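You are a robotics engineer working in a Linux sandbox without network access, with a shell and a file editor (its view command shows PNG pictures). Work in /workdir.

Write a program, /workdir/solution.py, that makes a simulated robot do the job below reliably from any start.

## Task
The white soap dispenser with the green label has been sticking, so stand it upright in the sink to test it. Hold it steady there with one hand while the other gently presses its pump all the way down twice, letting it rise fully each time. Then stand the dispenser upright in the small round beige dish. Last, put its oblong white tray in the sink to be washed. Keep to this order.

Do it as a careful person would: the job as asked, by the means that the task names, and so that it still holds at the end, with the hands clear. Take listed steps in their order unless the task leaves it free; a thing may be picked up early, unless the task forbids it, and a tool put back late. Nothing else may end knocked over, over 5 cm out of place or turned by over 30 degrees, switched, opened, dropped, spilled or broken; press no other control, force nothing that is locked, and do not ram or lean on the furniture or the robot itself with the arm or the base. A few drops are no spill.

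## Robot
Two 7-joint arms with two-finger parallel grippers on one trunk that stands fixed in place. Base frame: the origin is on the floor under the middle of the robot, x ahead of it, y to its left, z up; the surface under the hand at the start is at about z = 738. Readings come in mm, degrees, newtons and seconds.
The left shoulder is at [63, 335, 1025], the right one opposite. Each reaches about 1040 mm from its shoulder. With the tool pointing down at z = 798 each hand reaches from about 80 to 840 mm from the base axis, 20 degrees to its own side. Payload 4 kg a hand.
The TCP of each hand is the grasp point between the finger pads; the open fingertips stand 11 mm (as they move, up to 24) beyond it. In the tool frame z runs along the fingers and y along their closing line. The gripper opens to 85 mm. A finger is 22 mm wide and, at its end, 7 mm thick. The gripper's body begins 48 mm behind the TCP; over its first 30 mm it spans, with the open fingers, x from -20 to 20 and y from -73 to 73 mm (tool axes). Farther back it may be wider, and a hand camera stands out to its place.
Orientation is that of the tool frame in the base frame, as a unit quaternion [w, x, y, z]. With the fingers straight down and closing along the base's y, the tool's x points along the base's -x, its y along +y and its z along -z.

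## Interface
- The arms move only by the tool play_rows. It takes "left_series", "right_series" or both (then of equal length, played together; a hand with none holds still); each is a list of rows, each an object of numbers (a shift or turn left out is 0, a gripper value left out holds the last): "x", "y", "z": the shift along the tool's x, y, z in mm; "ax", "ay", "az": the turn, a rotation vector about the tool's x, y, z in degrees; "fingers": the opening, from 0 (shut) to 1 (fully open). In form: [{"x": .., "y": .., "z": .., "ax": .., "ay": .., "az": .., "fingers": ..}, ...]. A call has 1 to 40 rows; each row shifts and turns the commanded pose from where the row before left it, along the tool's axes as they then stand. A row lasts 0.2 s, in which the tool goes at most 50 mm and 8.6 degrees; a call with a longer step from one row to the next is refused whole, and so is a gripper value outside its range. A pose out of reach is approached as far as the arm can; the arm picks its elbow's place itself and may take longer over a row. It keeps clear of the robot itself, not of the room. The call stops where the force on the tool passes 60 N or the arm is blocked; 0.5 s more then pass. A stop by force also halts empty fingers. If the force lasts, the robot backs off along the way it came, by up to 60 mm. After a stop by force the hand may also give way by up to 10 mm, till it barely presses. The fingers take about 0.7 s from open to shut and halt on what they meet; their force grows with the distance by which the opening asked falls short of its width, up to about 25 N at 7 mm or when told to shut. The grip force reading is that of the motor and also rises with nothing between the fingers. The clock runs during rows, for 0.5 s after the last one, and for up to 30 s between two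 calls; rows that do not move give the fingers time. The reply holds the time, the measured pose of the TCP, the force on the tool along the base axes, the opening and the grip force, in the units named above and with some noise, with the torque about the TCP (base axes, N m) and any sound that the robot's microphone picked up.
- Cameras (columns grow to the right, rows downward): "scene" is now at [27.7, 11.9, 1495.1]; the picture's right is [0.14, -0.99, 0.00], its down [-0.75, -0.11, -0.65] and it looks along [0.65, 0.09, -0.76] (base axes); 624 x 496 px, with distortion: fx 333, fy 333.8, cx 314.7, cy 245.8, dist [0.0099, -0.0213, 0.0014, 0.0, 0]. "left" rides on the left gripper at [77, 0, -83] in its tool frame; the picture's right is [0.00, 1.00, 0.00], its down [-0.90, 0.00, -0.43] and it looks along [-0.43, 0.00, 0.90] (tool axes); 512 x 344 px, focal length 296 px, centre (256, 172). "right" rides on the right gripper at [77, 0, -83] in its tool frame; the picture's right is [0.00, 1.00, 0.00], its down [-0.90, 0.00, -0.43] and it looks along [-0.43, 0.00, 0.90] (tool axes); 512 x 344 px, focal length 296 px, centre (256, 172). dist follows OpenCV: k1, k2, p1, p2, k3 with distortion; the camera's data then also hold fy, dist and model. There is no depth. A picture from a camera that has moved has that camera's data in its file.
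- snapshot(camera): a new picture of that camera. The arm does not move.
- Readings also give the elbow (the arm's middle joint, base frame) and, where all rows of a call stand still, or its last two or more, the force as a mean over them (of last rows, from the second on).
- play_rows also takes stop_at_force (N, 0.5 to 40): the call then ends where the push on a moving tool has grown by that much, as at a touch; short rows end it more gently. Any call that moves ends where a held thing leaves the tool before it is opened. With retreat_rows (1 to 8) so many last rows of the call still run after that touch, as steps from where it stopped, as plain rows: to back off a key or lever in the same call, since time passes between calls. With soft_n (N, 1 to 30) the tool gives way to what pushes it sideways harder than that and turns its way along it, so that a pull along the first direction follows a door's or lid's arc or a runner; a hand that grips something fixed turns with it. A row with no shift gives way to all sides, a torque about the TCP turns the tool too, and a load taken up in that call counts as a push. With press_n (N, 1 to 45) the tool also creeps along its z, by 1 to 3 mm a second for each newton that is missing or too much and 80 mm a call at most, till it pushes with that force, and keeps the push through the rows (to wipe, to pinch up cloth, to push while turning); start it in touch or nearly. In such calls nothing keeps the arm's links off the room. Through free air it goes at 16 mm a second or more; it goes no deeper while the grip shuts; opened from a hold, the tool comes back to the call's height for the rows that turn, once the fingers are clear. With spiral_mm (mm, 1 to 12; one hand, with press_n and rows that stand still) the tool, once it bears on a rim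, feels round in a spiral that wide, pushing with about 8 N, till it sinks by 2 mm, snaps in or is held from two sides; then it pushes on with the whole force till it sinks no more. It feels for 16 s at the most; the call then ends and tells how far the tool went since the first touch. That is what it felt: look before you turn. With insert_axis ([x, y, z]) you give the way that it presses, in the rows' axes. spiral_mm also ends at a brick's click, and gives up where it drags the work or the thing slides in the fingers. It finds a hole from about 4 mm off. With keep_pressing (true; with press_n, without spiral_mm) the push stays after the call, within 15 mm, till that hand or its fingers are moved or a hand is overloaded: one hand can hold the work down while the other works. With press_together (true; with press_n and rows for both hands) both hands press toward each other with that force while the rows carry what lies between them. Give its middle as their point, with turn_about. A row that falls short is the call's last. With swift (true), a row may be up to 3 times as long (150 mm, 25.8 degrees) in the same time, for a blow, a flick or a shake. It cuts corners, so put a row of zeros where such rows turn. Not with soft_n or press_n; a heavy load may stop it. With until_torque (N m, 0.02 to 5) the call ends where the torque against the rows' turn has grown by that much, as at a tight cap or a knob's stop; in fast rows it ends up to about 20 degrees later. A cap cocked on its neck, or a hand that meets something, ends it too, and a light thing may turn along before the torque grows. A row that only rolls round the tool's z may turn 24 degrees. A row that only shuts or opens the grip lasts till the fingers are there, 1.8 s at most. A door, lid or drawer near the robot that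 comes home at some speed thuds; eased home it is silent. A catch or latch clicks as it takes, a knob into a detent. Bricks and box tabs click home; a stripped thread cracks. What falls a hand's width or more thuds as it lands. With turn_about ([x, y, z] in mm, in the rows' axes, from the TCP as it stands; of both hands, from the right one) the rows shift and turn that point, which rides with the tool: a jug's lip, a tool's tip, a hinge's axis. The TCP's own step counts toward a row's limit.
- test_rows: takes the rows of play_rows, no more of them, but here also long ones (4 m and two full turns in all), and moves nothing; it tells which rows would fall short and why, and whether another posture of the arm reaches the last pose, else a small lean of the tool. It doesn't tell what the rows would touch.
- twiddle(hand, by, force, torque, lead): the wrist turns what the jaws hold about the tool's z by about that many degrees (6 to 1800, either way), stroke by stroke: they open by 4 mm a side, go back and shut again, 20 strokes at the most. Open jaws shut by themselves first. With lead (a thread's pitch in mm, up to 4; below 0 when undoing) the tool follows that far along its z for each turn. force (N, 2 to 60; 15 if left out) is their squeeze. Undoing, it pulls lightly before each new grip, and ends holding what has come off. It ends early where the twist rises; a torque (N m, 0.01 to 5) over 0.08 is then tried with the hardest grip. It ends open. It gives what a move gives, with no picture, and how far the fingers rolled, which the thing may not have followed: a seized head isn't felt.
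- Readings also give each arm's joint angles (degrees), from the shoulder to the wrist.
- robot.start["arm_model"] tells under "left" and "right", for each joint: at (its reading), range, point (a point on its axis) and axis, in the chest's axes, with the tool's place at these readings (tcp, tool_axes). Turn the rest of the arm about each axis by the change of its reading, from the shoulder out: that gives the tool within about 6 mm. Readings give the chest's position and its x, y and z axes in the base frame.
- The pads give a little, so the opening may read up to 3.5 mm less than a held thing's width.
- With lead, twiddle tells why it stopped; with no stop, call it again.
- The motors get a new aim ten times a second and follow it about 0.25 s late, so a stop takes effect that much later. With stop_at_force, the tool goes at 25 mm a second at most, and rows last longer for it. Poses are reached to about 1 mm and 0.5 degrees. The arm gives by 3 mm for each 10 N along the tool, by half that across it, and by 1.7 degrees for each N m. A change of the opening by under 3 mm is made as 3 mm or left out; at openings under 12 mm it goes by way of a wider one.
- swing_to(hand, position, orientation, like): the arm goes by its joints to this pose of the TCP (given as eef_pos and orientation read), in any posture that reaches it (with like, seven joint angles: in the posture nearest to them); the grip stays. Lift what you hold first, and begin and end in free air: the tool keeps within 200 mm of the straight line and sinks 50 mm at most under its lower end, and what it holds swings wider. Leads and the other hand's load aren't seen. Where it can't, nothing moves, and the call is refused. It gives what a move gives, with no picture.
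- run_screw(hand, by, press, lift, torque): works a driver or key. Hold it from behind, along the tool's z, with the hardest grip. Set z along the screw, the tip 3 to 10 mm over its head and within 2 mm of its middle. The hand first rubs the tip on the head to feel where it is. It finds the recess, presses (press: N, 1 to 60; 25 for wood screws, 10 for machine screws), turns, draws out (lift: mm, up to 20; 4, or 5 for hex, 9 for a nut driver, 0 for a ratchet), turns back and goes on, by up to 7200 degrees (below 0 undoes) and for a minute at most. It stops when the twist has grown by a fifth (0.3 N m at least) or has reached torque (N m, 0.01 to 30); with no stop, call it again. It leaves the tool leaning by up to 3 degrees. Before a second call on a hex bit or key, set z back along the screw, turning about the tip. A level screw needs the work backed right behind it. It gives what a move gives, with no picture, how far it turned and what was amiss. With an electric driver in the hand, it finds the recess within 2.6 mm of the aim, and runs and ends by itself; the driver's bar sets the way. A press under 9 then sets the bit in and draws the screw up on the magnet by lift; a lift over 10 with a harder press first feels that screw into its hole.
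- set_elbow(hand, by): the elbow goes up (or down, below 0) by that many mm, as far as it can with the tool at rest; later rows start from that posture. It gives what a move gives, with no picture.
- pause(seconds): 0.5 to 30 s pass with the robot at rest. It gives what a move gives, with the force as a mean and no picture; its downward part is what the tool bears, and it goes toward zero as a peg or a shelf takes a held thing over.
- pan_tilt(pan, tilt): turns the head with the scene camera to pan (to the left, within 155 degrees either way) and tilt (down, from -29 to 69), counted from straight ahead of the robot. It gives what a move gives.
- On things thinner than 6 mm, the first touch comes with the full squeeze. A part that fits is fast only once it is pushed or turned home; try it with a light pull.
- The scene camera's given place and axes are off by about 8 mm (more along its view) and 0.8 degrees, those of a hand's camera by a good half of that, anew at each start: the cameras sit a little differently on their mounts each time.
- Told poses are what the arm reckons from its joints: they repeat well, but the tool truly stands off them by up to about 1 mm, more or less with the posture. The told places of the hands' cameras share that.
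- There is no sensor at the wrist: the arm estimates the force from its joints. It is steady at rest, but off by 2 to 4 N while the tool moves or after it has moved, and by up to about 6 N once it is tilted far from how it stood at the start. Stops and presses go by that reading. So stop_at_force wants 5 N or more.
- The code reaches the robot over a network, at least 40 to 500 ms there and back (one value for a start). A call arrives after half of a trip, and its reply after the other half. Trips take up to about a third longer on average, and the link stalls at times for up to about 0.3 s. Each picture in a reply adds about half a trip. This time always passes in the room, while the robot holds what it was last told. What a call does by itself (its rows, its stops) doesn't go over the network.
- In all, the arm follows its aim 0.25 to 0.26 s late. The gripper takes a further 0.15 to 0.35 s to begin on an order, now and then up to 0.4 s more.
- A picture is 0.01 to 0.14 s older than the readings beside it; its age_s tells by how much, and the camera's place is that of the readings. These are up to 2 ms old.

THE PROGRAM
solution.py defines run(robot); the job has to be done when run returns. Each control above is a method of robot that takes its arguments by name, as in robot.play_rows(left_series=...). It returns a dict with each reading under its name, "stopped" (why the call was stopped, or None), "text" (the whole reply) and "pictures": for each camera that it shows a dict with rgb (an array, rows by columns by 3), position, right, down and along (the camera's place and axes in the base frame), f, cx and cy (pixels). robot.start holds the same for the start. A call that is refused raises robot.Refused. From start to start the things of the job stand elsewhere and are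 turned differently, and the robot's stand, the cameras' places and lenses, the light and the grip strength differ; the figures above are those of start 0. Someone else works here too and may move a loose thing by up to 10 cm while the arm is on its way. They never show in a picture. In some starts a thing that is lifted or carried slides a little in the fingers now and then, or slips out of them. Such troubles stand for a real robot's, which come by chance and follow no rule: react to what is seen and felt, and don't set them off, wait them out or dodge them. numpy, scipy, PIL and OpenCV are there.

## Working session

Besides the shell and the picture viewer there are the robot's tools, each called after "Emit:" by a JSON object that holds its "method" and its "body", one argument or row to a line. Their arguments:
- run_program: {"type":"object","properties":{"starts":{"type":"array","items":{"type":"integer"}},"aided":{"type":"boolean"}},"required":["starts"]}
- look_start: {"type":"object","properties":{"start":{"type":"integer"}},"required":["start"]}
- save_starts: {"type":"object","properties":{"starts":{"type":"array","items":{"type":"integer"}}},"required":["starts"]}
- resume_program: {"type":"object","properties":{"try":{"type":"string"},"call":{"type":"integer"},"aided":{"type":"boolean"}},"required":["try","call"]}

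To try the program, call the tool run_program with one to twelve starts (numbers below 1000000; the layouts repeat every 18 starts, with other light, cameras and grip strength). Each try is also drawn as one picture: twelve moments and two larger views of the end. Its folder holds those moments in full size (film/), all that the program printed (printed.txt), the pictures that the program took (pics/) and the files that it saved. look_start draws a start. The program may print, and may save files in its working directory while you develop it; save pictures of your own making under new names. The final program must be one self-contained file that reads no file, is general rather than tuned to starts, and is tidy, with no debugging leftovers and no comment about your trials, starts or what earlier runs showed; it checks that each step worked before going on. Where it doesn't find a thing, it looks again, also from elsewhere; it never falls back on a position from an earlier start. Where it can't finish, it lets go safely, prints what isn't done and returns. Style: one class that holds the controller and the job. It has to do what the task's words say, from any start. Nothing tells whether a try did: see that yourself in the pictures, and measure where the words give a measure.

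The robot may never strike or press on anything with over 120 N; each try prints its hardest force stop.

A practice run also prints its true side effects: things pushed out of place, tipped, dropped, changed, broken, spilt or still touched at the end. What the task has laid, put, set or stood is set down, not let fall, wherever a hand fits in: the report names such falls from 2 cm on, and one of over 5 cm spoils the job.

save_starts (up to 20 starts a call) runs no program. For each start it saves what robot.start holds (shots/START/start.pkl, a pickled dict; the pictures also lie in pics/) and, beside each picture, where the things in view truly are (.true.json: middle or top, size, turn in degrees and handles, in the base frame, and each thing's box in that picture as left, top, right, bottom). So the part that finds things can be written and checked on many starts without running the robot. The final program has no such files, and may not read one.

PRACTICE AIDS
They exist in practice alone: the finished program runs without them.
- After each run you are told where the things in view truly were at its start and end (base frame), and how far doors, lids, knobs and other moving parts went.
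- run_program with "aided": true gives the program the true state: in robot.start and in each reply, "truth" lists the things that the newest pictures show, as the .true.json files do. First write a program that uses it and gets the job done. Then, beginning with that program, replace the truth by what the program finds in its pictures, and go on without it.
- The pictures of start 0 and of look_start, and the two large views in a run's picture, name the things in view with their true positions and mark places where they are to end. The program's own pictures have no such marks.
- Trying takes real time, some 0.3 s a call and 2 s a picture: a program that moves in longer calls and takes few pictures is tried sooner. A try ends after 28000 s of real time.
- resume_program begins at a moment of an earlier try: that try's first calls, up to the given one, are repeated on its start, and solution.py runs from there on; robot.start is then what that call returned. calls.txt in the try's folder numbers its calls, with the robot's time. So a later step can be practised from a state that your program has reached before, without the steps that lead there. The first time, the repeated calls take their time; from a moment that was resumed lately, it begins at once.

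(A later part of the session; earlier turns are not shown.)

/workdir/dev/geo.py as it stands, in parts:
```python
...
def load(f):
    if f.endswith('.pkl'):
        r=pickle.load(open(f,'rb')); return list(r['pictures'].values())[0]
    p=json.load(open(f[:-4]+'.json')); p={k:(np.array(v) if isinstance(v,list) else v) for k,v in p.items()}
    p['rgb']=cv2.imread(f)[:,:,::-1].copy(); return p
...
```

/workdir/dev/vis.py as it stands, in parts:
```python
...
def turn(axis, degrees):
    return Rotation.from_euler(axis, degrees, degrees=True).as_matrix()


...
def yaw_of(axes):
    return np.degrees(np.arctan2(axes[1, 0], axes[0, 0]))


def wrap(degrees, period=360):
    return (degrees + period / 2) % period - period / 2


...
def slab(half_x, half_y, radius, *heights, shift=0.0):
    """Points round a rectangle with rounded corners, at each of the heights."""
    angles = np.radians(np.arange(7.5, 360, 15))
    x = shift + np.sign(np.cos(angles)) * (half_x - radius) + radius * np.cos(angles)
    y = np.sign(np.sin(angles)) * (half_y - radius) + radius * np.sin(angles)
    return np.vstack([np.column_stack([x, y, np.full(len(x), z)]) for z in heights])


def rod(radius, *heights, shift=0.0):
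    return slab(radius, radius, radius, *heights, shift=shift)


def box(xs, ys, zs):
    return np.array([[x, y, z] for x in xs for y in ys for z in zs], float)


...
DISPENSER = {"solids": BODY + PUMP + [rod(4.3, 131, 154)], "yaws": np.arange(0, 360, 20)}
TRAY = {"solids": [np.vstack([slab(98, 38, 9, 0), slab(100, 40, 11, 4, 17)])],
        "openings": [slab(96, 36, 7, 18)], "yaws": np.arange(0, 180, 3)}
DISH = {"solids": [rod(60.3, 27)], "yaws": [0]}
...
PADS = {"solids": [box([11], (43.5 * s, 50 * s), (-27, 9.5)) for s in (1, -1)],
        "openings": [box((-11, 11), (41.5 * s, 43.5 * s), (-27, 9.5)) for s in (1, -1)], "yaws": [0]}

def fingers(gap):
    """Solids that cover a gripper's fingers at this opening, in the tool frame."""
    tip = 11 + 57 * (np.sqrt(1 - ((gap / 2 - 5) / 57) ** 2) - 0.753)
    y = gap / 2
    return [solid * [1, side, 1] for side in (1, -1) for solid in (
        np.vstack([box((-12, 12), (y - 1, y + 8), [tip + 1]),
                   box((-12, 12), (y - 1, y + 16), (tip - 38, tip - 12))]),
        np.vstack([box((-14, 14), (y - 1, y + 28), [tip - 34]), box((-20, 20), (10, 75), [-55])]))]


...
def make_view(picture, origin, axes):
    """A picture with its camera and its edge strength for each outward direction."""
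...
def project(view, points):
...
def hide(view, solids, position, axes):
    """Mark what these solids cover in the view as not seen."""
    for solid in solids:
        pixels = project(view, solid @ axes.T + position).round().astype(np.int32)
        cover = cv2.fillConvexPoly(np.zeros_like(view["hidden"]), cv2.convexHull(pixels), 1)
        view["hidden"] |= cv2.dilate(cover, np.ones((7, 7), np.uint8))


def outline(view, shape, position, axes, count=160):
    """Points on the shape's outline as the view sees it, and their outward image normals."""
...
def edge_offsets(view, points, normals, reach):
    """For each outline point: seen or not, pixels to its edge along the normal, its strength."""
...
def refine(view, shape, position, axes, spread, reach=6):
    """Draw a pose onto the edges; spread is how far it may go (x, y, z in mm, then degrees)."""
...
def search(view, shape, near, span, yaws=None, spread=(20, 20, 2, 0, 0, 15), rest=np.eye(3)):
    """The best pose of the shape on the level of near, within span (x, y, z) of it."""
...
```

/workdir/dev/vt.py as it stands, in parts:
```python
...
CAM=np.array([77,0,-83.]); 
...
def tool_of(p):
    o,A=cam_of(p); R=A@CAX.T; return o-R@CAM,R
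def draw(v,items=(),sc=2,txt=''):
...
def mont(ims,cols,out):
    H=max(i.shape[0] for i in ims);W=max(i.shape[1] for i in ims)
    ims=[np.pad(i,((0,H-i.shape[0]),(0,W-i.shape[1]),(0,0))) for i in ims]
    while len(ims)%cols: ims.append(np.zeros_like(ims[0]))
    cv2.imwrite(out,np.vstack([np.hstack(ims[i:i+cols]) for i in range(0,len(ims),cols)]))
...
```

View /workdir/view/b.png

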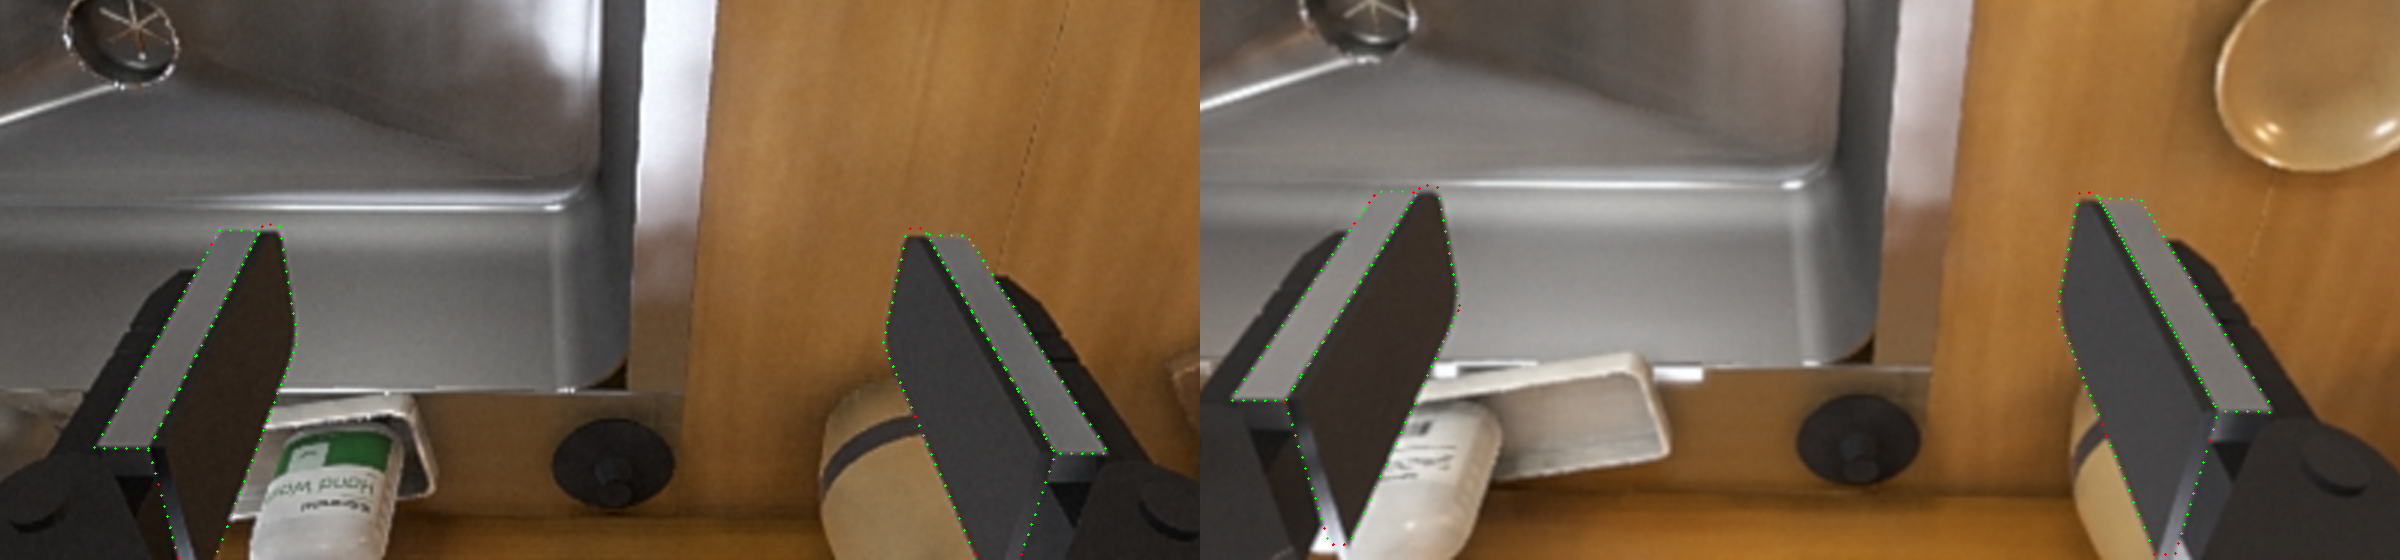

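```bash
cd /workdir; python3 - <<'E'
s=open('dev/vis.py').read()
i=s.index('PADS = '); j=s.index('def fingers')
s=s[:i]+'''PADS = {"solids": [box([11], (44.5 * s, 49.9 * s), (-26.9, 7.7)) for s in (1, -1)],
        "openings": [box((-9.6, 11), (42.5 * s, 44.5 * s), (-27, 9.1)) for s in (1, -1)],
        "yaws": [0]}


'''+s[j:]
open('dev/vis.py','w').write(s)
E
cat >> dev/vt.py <<'E'
def calib(p):
    f=search(make_view(p,CAM,CAX),PADS,np.zeros(3),(12,12,12),spread=(4,4,4,.5,.5,.5))
    return f['axes'].T@(CAM-f['position']), f['axes'].T@CAX, f
def hand_view(p,cal,gap):
    P,R=tool_of(p); v=make_view(p,P+R@cal[0],R@cal[1]); hide(v,fingers(gap),P,R); return v,P,R
def thing(r,n): 
    return ([t for t in r['truth'] if t['name']==n] or [None])[0]
E
cat > dev/t.py <<'E'
from vt import *
ims=[]; E={}
g=np.random.default_rng(0)
for s in [0,1,2,3,4,5,6,7,9,10,11]:
    L=lambda n: pickle.load(open(f'runs/007_start{s}/{n}.pkl','rb'))
    cal=calib(pickle.load(open(f'shots/{s}/start.pkl','rb'))['pictures']['left']); c2=calib(L('v1')['pictures']['left'])
    print('==',s,cal[2]['position'],c2[2]['position'],round(c2[2]['score'],2))
    for n,shape,name,z,gap,span in [('v1',DISPENSER,'soap dispenser',923,85,(120,250,0)),('v2',DISPENSER,'soap dispenser',923,85,(60,60,0)),('v3',DISPENSER,'soap dispenser',923,85,(20,20,0)),('v5',DISPENSER,'soap dispenser',738,55,(60,60,0)),('d0',DISH,'spoon dish',915,30,(120,120,0)),('t0',TRAY,'soap tray',919,55,(60,120,0)),('t100',TRAY,'soap tray',919,30,(60,120,0)),('t30',TRAY,'soap tray',919,30,(20,20,0))]:
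        r=L(n); t=thing(r,name); p=r['pictures']['left']; v,P,R=hand_view(p,cal,gap)
        tr=np.array([*t['centre'][:2],z],float); t0=time.time()
        f=search(v,shape,tr+[*g.uniform(-.5,.5,2)*span[:2],0],span)
        e=np.r_[f['position']-tr, wrap(yaw_of(f['axes'])-t['yaw']-180,180 if shape is TRAY else 360) if shape is not DISH else 0,f['score']*100,f['seen']*100,time.time()-t0]
        E.setdefault(n,[]).append(e)
        if s in (4,): ims.append(draw(v,[(shape,f)],1,f'{s} {n}'))
for n,e in E.items(): print(n); print(np.array(e))
mont(ims,4,'view/a.png')
E
python3 dev/t.py
```

```text
== 0 [-0.8  0.4  4. ] [-0.9  0.4  4.1] 0.89
== 1 [ 1.2 -0.9  2.1] [ 1.2 -0.9  2.2] 0.91
== 2 [-7.7  3.3  5.3] [-7.8  3.4  5.4] 0.91
== 3 [-5.6 -0.7 -1.1] [-5.7 -0.7 -0.9] 0.9
== 4 [-1.7 -1.5  5.4] [-1.7 -1.5  5.6] 0.88
== 5 [ 1.2 -0.1 -6.4] [ 1.1 -0.1 -6.4] 0.91
== 6 [-1.8  4.8 -1.3] [-1.9  4.8 -1.2] 0.91
== 7 [ 2.7  1.9 -4.9] [ 2.7  1.9 -4.8] 0.9
== 9 [-1.6  3.1  2.6] [-1.6  3.2  2.8] 0.89
== 10 [-2.   0.3  0.5] [-2.1  0.4  0.7] 0.91
== 11 [-3.1 -6.4 -3.9] [-3.1 -6.4 -3.8] 0.88
v1
[[  3.8   0.7   1.4   5.5  79.2 100.    1. ]
 [ -4.2  -0.7   2.   -1.1  83.9 100.    0.9]
 [  3.2   1.    1.   -4.   81.4 100.    1.3]
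 [ -5.9  -0.1   1.4  -0.2  81.7 100.    1.5]
 [ -0.8   1.6   1.7  -9.1  80.4  91.4   1.4]
 [ -5.1   1.    1.5  -0.9  82.1 100.    1. ]
 [  5.3  -0.7   3.4   3.   83.6 100.    1.1]
 [ -2.   -0.3   1.8 -11.6  78.3 100.    1.4]
 [ -0.8   0.3   1.5  13.4  81.8 100.    1.5]
 [ -0.2   0.    2.6   5.9  85.7 100.    1.3]
 [  3.   -0.7   0.2   2.8  79.6 100.    1.4]]
v2
[[ -2.5   0.1   1.   -0.7  78.1 100.    0.4]
 [ -6.2   0.1   0.8 -10.4  74.8 100.    0.4]
 [  3.5   1.5   2.8   2.2  77.6 100.    0.5]
 [ -1.    0.6   0.6  -0.6  73.  100.    0.7]
 [ -3.1   0.4   0.7   1.1  81.2 100.    0.5]
 [  5.6   1.7   3.2   1.4  77.6 100.    0.5]
 [ -2.6  -0.6   2.4   5.5  77.2 100.    0.5]
 [  4.   -1.4   2.1  -3.6  72.4 100.    0.5]
 [ -3.1   0.8   0.    0.8  73.6 100.    0.7]
 [ -3.7   0.1   1.9  -8.7  75.9 100.    0.7]
 [ -3.7  -0.4  -0.2  -2.1  76.6 100.    0.5]]
v3
[[-2.9 -0.1  1.3  0.7 82.1 81.2  0.2]
 [-3.4 -0.2  1.  -3.  82.3 81.2  0.2]
 [-3.4 -0.2  1.4  6.3 71.4 88.3  0.2]
 [-1.8  0.5  1.4 -2.3 71.2 87.6  0.3]
 [-2.4  0.   1.9  5.2 74.5 95.4  0.2]
 [-2.1  2.1  0.9 -0.8 83.5 75.5  0.2]
 [-3.2 -0.6  2.4 -1.6 77.8 84.   0.2]
 [-2.9 -0.6  1.3  5.8 82.9 74.9  0.2]
 [-3.6  1.3  0.7 -6.  73.4 81.3  0.2]
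 [-2.3 -0.1  1.3  2.  77.2 84.7  0.2]
 [-3.9  0.   0.5 -4.2 79.2 76.3  0.2]]
v5
[[ 0.2  0.6  1.1 -0.7 79.  75.4  0.5]
 [-1.   0.3  0.9 -0.9 83.2 75.3  0.5]
 [-0.6 -0.2  1.2 -0.7 78.4 80.   0.4]
 [-0.6  0.5  0.3 -0.2 78.9 78.3  0.8]
 [-0.3  0.9  0.7  2.8 78.6 76.4  0.5]
 [ 1.3  2.3  0.8 -0.5 81.5 74.9  0.5]
 [ 0.3 -1.7  2.4  1.1 80.3 77.2  0.6]
 [-0.8 -0.6  0.8  0.8 77.4 74.9  0.6]
 [-0.1  0.6  0.2 -0.1 74.6 76.5  0.5]
 [ 0.4 -0.4  0.8  0.5 83.3 77.1  0.7]
 [-3.2 -0.6  1.2 -0.4 76.4 76.1  0.5]]
d0
[[  1.3   0.8   1.3   0.   81.8 100.    0.1]
 [ -2.7  -5.5   5.3   0.   87.  100.    0.1]
 [ -2.4  -5.2   4.4   0.   84.6 100.    0.1]
 [ -0.2   2.8   1.6   0.   85.8 100.    0.2]
 [  0.1   1.4   1.8   0.   85.1 100.    0.1]
 [ -3.2  -5.6   4.8   0.   92.4 100.    0.1]
 [ -1.1  -7.2   4.4   0.   91.5 100.    0.1]
 [ -2.   -6.5   5.7   0.   85.1 100.    0.1]
 [ -0.7  -4.    5.1   0.   74.6 100.    0.1]
 [ -1.9  -6.3   5.2   0.   90.  100.    0.1]
 [  0.6  -0.    1.7   0.   89.2 100.    0.1]]
t0
[[  0.2   0.1   1.8 -90.   85.7  83.1   1.1]
 [ -1.2  -0.3   1.2  89.9  89.4  82.3   1.3]
 [ -1.   -0.4   0.9 -90.   86.6  78.5   1.2]
 [ -0.8   1.6   1.1  89.8  80.7  85.    2.1]
 [ -0.4   1.3   1.1  89.8  86.1  74.6   1.6]
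 [ -1.   -1.1   0.7  89.9  87.5  84.2   1.4]
 [  0.2  -2.3   3.5  89.8  82.4  84.2   1.7]
 [ -0.9  -0.8   1.2 -89.8  85.3  85.    1.5]
 [  0.3   1.8   1.3  89.7  81.9  83.8   1.3]
 [  0.   -0.7   1.6  89.9  86.9  83.5   1.8]
 [ -0.6   0.2   0.8  89.9  86.5  83.5   1.6]]
t100
[[ -0.3   1.2   2.4 -89.8  80.8  69.2   1.7]
 [ -0.8  -0.6   1.1  90.   87.5  69.6   1.7]
 [ -0.9   0.3   1.9 -89.9  89.8  89.2   1.7]
 [ -1.2   2.    1.7 -90.   84.4  78.8   2.2]
 [ -0.7   1.6   1.7  90.   78.2  70.8   2.1]
 [ -0.7  -0.8   0.4  89.9  88.6  70.4   1.9]
 [  0.2  -0.6   3.9  89.9  81.6  78.8   1.8]
 [ -1.1   0.5   1.6 -89.6  81.7  68.5   1.6]
 [ -0.4   3.    1.7  89.9  86.6  69.2   2.1]
 [  0.    0.2   1.7 -89.9  89.2  73.1   2.1]
 [ -0.5  -3.    1.3 -89.9  79.3  81.9   2. ]]
t30
[[ -0.3   0.8   1.6 -90.   76.6  62.7   0.1]
 [ -1.   -0.3   0.9  89.9  84.3  61.5   0.2]
 [ -1.5   0.7   2.  -89.9  83.7  68.5   0.2]
 [ -0.7   2.    1.3  90.   79.4  66.5   0.2]
 [ -0.9   2.5   2.4  90.   76.2  61.9   0.2]
 [ -1.   -0.4   0.6  89.9  79.9  63.1   0.1]
 [  0.7  -1.6   3.4 -90.   69.7  65.    0.2]
 [ -0.8   0.1   1.5  89.8  80.8  54.2   0.2]
 [ -0.5   3.2   1.7  89.8  82.1  62.7   0.2]
 [  0.2  -0.4   1.4 -89.9  83.2  63.8   0.2]
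 [ -0.2  -0.3   1.   90.   79.9  64.2   0.2]]
```

View /workdir/view/a.png

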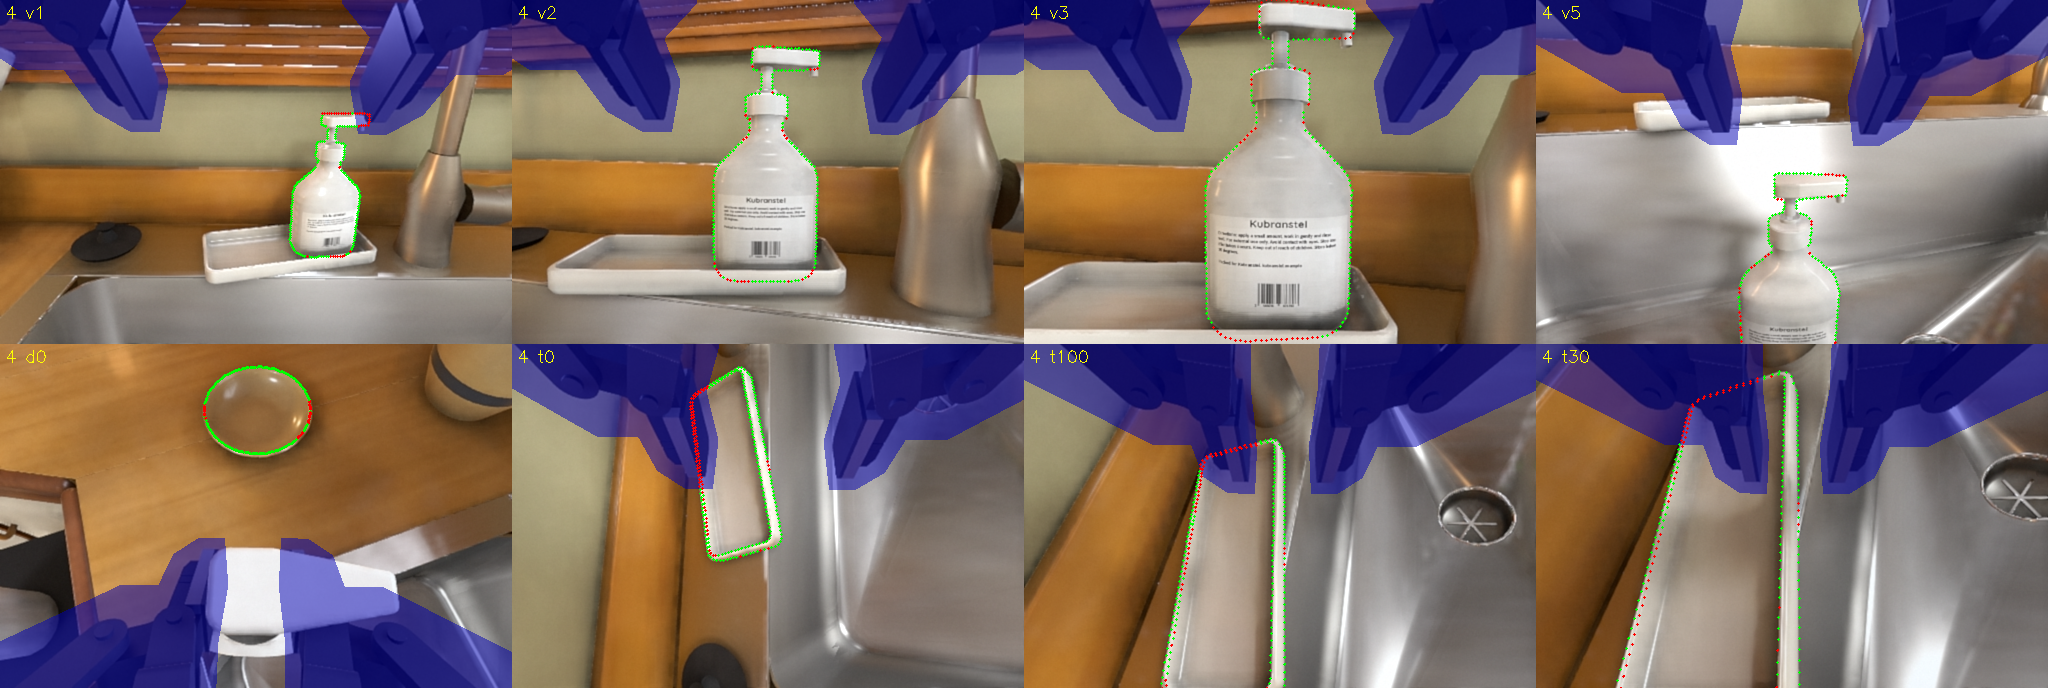

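```bash
cd /workdir; cat > dev/t.py <<'E'
from vt import *
from scipy.optimize import minimize
def bottle(a):
    w,d,h1,w2,h2,rn,h3,rk,c0,c1,rc,p0,p1,hb,hw,tw,tx,w3,h25=a
    return {'solids':[np.vstack([slab(w-3,d-3,d-4,0),slab(w,d,d-1,6,h1),slab(w2,d-1,d-2,h2),slab(w3,d-3,d-4,h25),rod(rn,h3)]),rod(rk,100,c0+.5),rod(rc,c0,c1),
      np.vstack([slab(hb,hw,6,p0,p1),slab(3,tw,2,p0,p1,shift=tx)]),rod(4.3,131,154)]}
a=np.array([39,25,70,38,77,13.3,103.5,12.4,116.5,131.5,15.4,153.5,164.5,11,10.5,5,35.3,35,82.])
D=[];DD=[]
for s in [0,1,2,3,4,5,7,9,10,11]:
    L=lambda n: pickle.load(open(f'runs/007_start{s}/{n}.pkl','rb'))
    cal=calib(L('v1')['pictures']['left'])
    for n,z,gap in [('v2',923,85),('v3',923,85),('v5',738,55)]+([('v6',738,55),('d2',921,55)] if s in(1,2,4,9) else []):
        r=L(n); t=thing(r,'soap dispenser'); v,P,R=hand_view(r['pictures']['left'],cal,gap); v['edges']=v['edges'].astype(np.float16)
        D.append((n,v,np.array([*t['centre'][:2],z+1.2]),turn('z',t['yaw']+180)))
def fit(v,sh,p,A,sp):
    v=dict(v,edges=v['edges'].astype(np.float32)); return refine(v,sh,p,A,sp,4)
for it in range(4):
    F=[fit(v,bottle(a),p,A,(.4,1,.5,0,0,.3)) for n,v,p,A in D]
    G=[fit(v,bottle(a),p,A,(20,20,2,0,0,15)) for n,v,p,A in D]
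    print(a.round(1).tolist())
    for k in 'v2','v3','v5','v6','d2':
        e=np.array([[*(g['position']-p),wrap(yaw_of(g['axes'])-yaw_of(A)),100*g['score']] for (n,v,p,A),g in zip(D,G) if n==k]); print('  ',k,e.mean(0),e.std(0))
    # linearised shape update
    rows=[];rhs=[];W=[]
    for (n,v,p,A),f in zip(D,F):
        v=dict(v,edges=v['edges'].astype(np.float32))
        P,N=outline(v,bottle(a),f['position'],f['axes'],300); seen,off,st=edge_offsets(v,P,N,3); px=project(v,P)
        loc=(P-f['position'])@f['axes']; ok=seen&(loc[:,2]>22)
        J=[]
        from scipy.spatial import cKDTree
        for k in range(len(a)):
            b=a.copy(); b[k]+=.3
            P2,_=outline(v,bottle(b),f['position'],f['axes'],4000); q=project(v,P2); i=cKDTree(q).query(px)[1]
            J.append(((q[i]-px)*N).sum(1)/.3)
        rows.append(np.array(J).T[ok]); rhs.append(off[ok]); W.append((st/(1+off**2))[ok])
    J=np.vstack(rows);y=np.concatenate(rhs);W=np.concatenate(W)
    a=a+1.3*np.linalg.solve((J.T*W)@J+60*np.eye(len(a)),(J.T*W)@y)
print(a.round(1).tolist())
E
python3 dev/t.py
cat > dev/t2.py <<'E'
from vt import *
D=[]
for s in [0,1,2,3,4,5,6,7,9,10,11]:
    L=lambda n: pickle.load(open(f'runs/007_start{s}/{n}.pkl','rb'))
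    cal=calib(L('v1')['pictures']['left'])
    r=L('d0'); t=thing(r,'spoon dish'); v,P,R=hand_view(r['pictures']['left'],cal,30)
    D.append((v,np.array([*t['centre'][:2],915]),t['yaw']))
for a,b,h in (60.3,60.3,27),(62,59,27),(61.5,61.5,27),(61,59.5,27),(61.5,60,26),(62,62,26):
    sh={'solids':[rod(1,h)*[a,b,1]]}
    F=[refine(v,sh,p,turn('z',y),(20,20,2,0,0,0),6) for v,p,y in D]
    e=np.array([[*(f['position']-p),100*f['score']] for f,(v,p,y) in zip(F,D)]); print(a,b,h,e.mean(0),e.std(0))
    if a==60.3: print(np.c_[e,[y for v,p,y in D]])
from geo import rect
E
python3 dev/t2.py
```

```text
[39.0, 25.0, 70.0, 38.0, 77.0, 13.3, 103.5, 12.4, 116.5, 131.5, 15.4, 153.5, 164.5, 11.0, 10.5, 5.0, 35.3, 35.0, 82.0]
   v2 [-2.7  0.3 -0.6 -0.1 77.1] [0.7 0.6 0.5 1.5 2.8]
   v3 [-2.5  0.2 -0.1  1.5 77.3] [1.3 0.7 0.4 3.7 7. ]
   v5 [-1.2  0.5 -0.1 -0.5 80. ] [1.2 0.8 0.3 0.6 2.7]
   v6 [-0.5 -0.1  0.3 -0.2 83.9] [0.6 0.4 0.3 0.6 2.9]
   d2 [-0.6 -1.7  2.1 -0.4 90.4] [0.5 0.6 0.5 0.8 2.6]
[39.6, 25.0, 70.0, 38.1, 77.1, 13.7, 103.9, 12.7, 116.7, 131.3, 15.5, 153.8, 164.1, 11.1, 10.6, 4.9, 35.4, 34.9, 81.9]
   v2 [-0.9  0.4 -0.1  0.6 80.1] [1.3 0.7 0.7 1.1 2.1]
   v3 [-1.3  0.3 -0.   1.  84. ] [0.6 0.7 0.5 2.8 4.6]
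   v5 [-0.1  0.3 -0.7 -0.1 87.3] [1.1 0.8 0.2 0.6 2. ]
   v6 [-0.2 -0.   0.  -0.2 85.7] [0.6 0.4 0.3 0.5 3. ]
   d2 [-0.4 -1.1  1.4 -0.4 93.3] [0.6 0.6 0.3 0.5 1.4]
[39.8, 25.1, 69.9, 38.1, 77.1, 13.8, 104.1, 13.0, 116.9, 131.3, 15.6, 153.9, 164.0, 11.3, 10.6, 4.9, 35.5, 34.9, 81.8]
   v2 [-0.3  0.5  0.1  1.1 79.8] [1.2 0.7 0.6 1.4 2.6]
   v3 [-0.4  0.4  0.2  1.3 83.9] [0.8 0.7 0.5 2.5 5.3]
   v5 [ 0.3  0.3 -0.8  0.  88.4] [1.1 0.9 0.2 1.  1.6]
   v6 [-0.1  0.  -0.1 -0.2 85.8] [0.7 0.3 0.2 0.5 3.1]
   d2 [-0.3 -0.8  1.1 -0.4 93.7] [0.6 0.6 0.2 0.5 1.1]
[39.8, 25.1, 69.8, 38.1, 77.1, 13.8, 104.1, 13.1, 117.0, 131.3, 15.7, 153.9, 164.0, 11.3, 10.6, 4.9, 35.5, 34.9, 81.8]
   v2 [-0.4  0.5  0.1  1.  80.3] [1.4 0.7 0.7 1.3 2.1]
   v3 [-0.3  0.4  0.2  1.  84.3] [0.8 0.7 0.5 2.1 5.3]
   v5 [ 0.4  0.2 -0.9  0.  88.4] [1.1 0.9 0.2 0.9 1.6]
   v6 [-0.1  0.  -0.2 -0.1 85.8] [0.7 0.3 0.2 0.5 3. ]
   d2 [-0.3 -0.7  1.  -0.3 93.7] [0.6 0.6 0.2 0.5 1.2]
[39.8, 25.2, 69.7, 38.1, 77.1, 13.8, 104.1, 13.1, 117.1, 131.3, 15.7, 153.9, 164.0, 11.3, 10.6, 4.9, 35.5, 34.9, 81.8]
60.3 60.3 27 [-1.8 -5.2  4.9 79.9] [0.8 1.1 0.7 7.7]
[[  -0.2   -4.9    4.8   71.1 -145. ]
 [  -2.6   -5.6    5.2   85.5  -82. ]
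 [  -2.4   -4.9    4.4   82.2 -109. ]
 [  -2.    -2.5    3.1   70.   -82. ]
 [  -1.9   -5.1    5.    71.3  -78. ]
 [  -3.1   -5.3    5.    90.2 -171. ]
 [  -1.    -6.9    4.7   89.7 -103. ]
 [  -1.9   -6.1    5.7   81.1  -77. ]
 [  -0.9   -4.     5.1   72.5 -147. ]
 [  -1.9   -6.3    5.2   89.2  -47. ]
 [  -2.    -5.1    5.5   75.6   69. ]]
62 59 27 [-0.7 -2.4  2.5 80.1] [1.8 1.6 0.8 4. ]
61.5 61.5 27 [-0.9 -2.8  2.9 94.5] [0.8 0.8 0.9 1.4]
61 59.5 27 [-1.5 -4.5  3.8 76.3] [1.6 1.2 1.  6.9]
61.5 60 26 [-1.2 -3.6  4.2 80.6] [1.2 1.  0.8 5.5]
62 62 26 [-0.4 -1.4  2.1 95.3] [0.8 0.7 0.9 1.1]
```

```bash
cd /workdir; grep -H SLID runs/007_start{0,1,2,3,4,5,6,7,9,10,11}/printed.txt | cut -c6-150; grep '^P' runs/007_start{1,4}/printed.txt | cut -c15-130
```

```text
007_start0/printed.txt:### SLID soap dispenser [43. -0. 26.] [47.  0. 27.] [582.0, -41.0, 837.0] -102.0 0 17.1
007_start0/printed.txt:### SLID soap tray [ 0. 38. 20.] [ 4. 34. 69.] [743.0, 30.0, 928.0] 1.0 0 95.3
007_start1/printed.txt:### SLID soap dispenser [-39.   1.  41.] [-42.  -0.  41.] [367.0, 394.0, 1036.0] -25.0 0 75.5
007_start1/printed.txt:### SLID soap dispenser [-42.   1.  41.] [-44.  -1.  43.] [400.0, 488.0, 1034.0] -28.0 1 77.7
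007_start2/printed.txt:### SLID soap dispenser [43.  0. 25.] [46. -0. 25.] [581.0, -41.0, 839.0] -102.0 0 19.2
007_start2/printed.txt:### SLID soap dispenser [-39.  -0.  40.] [-42.   0.  41.] [247.0, 273.0, 1041.0] -16.0 2 78.8
007_start2/printed.txt:### SLID soap tray [ 0. 38. 22.] [ 1. 38. 29.] [521.0, 7.0, 778.0] 0.0 3 114.6
007_start5/printed.txt:### SLID soap tray [-1. 39. 20.] [ 8. 14. 70.] [772.0, 34.0, 928.0] 4.0 0 111.0
007_start7/printed.txt:### SLID soap dispenser [43.  0. 25.] [47.  0. 26.] [580.0, -40.0, 838.0] 82.0 1 19.6
007_start7/printed.txt:### SLID soap tray [-54.  61.  48.] [-52.  67.  93.] [762.0, -44.0, 928.0] -179.0 0 114.3
007_start7/printed.txt:### SLID soap tray [-52.  67.  93.] [ -65.  280. -115.] [762.0, -44.0, 928.0] -179.0 0 119.0
007_start7/printed.txt:### SLID soap tray [ -65.  280. -115.] [ -67.  280. -161.] [762.0, -44.0, 928.0] -179.0 0 123.5
007_start11/printed.txt:### SLID soap dispenser [-39.  -1.  40.] [-42.  -1.  42.] [430.0, 337.0, 1040.0] -17.0 3 75.7
007_start11/printed.txt:### SLID soap tray [-0. 37. 20.] [-0. 38. 25.] [572.0, 6.0, 796.0] 0.0 2 110.4
1/printed.txt:P 0 [633.1, -40.2, 928.9] [1.2, -0.8, 0.9] [1.0, -1.6, -1.6] None [-0.0]
1/printed.txt:P 1 [633.2, -40.1, 926.8] [0.9, -0.2, 1.7] [0.9, -1.3, -1.7] None [0.2]
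1/printed.txt:P 2 [633.4, -40.1, 925.2] [-1.9, -0.4, 5.1] [1.0, -1.4, -1.5] None [1.6]
1/printed.txt:P 3 [633.3, -40.0, 923.9] [-1.9, -2.1, 6.6] [1.5, -0.9, -1.5] None [2.9]
1/printed.txt:P 4 [633.6, -40.3, 922.2] [-2.4, -0.8, 8.6] [1.3, -0.6, -1.6] None [4.6]
1/printed.txt:P 5 [633.7, -40.1, 920.8] [-2.4, -2.4, 10.1] [1.9, -0.7, -1.5] None [5.9]
1/printed.txt:P 6 [633.2, -40.0, 919.6] [-2.7, -1.5, 11.8] [2.2, -0.7, -1.7] None [6.8]
1/printed.txt:P 7 [633.2, -40.3, 918.3] [-0.9, -2.3, 14.3] [1.9, -0.7, -1.9] None [8.3]
1/printed.txt:P 8 [633.2, -40.3, 916.4] [-1.0, -2.4, 17.0] [2.2, -0.5, -1.8] None [10.0]
1/printed.txt:P 9 [633.5, -39.9, 915.1] [-2.5, -2.3, 19.3] [2.6, -0.6, -2.3] None [11.3]
1/printed.txt:P 10 [633.5, -40.0, 914.3] [-2.8, -2.4, 21.8] [3.0, -0.3, -2.3] None [12.5]
1/printed.txt:P 11 [633.7, -39.9, 913.8] [-4.1, -3.5, 24.1] [3.6, -0.2, -2.3] None [13.0]
1/printed.txt:P 12 [634.0, -39.8, 913.8] [-5.1, -4.1, 28.0] [4.5, -0.4, -2.2] None [13.0]
4/printed.txt:P 0 [581.6, -40.6, 928.6] [-0.4, 0.0, 1.5] [-0.8, 0.2, 3.4] None [-0.0]
4/printed.txt:P 1 [581.6, -40.5, 926.3] [-0.2, -1.3, 1.5] [-0.6, 0.0, 3.5] None [0.2]
4/printed.txt:P 2 [581.7, -40.6, 924.7] [-0.5, -0.7, 2.7] [-0.2, -0.3, 3.4] None [1.8]
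4/printed.txt:P 3 [581.7, -40.5, 923.4] [-0.9, -2.0, 6.0] [-0.4, -0.1, 3.4] None [3.1]
4/printed.txt:P 4 [581.5, -40.5, 922.0] [-1.3, -3.2, 8.3] [-0.3, 0.0, 3.5] None [4.3]
4/printed.txt:P 5 [581.8, -40.4, 920.6] [-3.0, -4.1, 10.6] [-0.1, -0.1, 3.4] None [5.7]
4/printed.txt:P 6 [581.9, -40.7, 919.2] [-2.5, -4.3, 12.5] [0.3, -0.1, 3.3] None [7.1]
4/printed.txt:P 7 [582.0, -40.4, 918.0] [-3.2, -4.8, 15.7] [0.6, -0.2, 3.3] None [8.4]
4/printed.txt:P 8 [581.9, -40.5, 916.5] [-2.3, -5.1, 18.3] [0.6, -0.1, 3.2] None [9.8]
4/printed.txt:P 9 [582.0, -40.4, 915.0] [-3.8, -4.3, 20.6] [0.9, -0.1, 3.4] None [11.3]
4/printed.txt:P 10 [581.8, -40.5, 913.6] [-3.7, -5.0, 23.5] [1.1, 0.0, 3.5] None [12.6]
4/printed.txt:P 11 [582.0, -40.4, 913.1] [-5.1, -6.3, 27.8] [1.9, 0.5, 4.7] None [13.0]
4/printed.txt:P 12 [582.0, -40.4, 913.1] [-5.7, -6.7, 31.5] [2.3, 0.5, 4.4] None [13.0]
```

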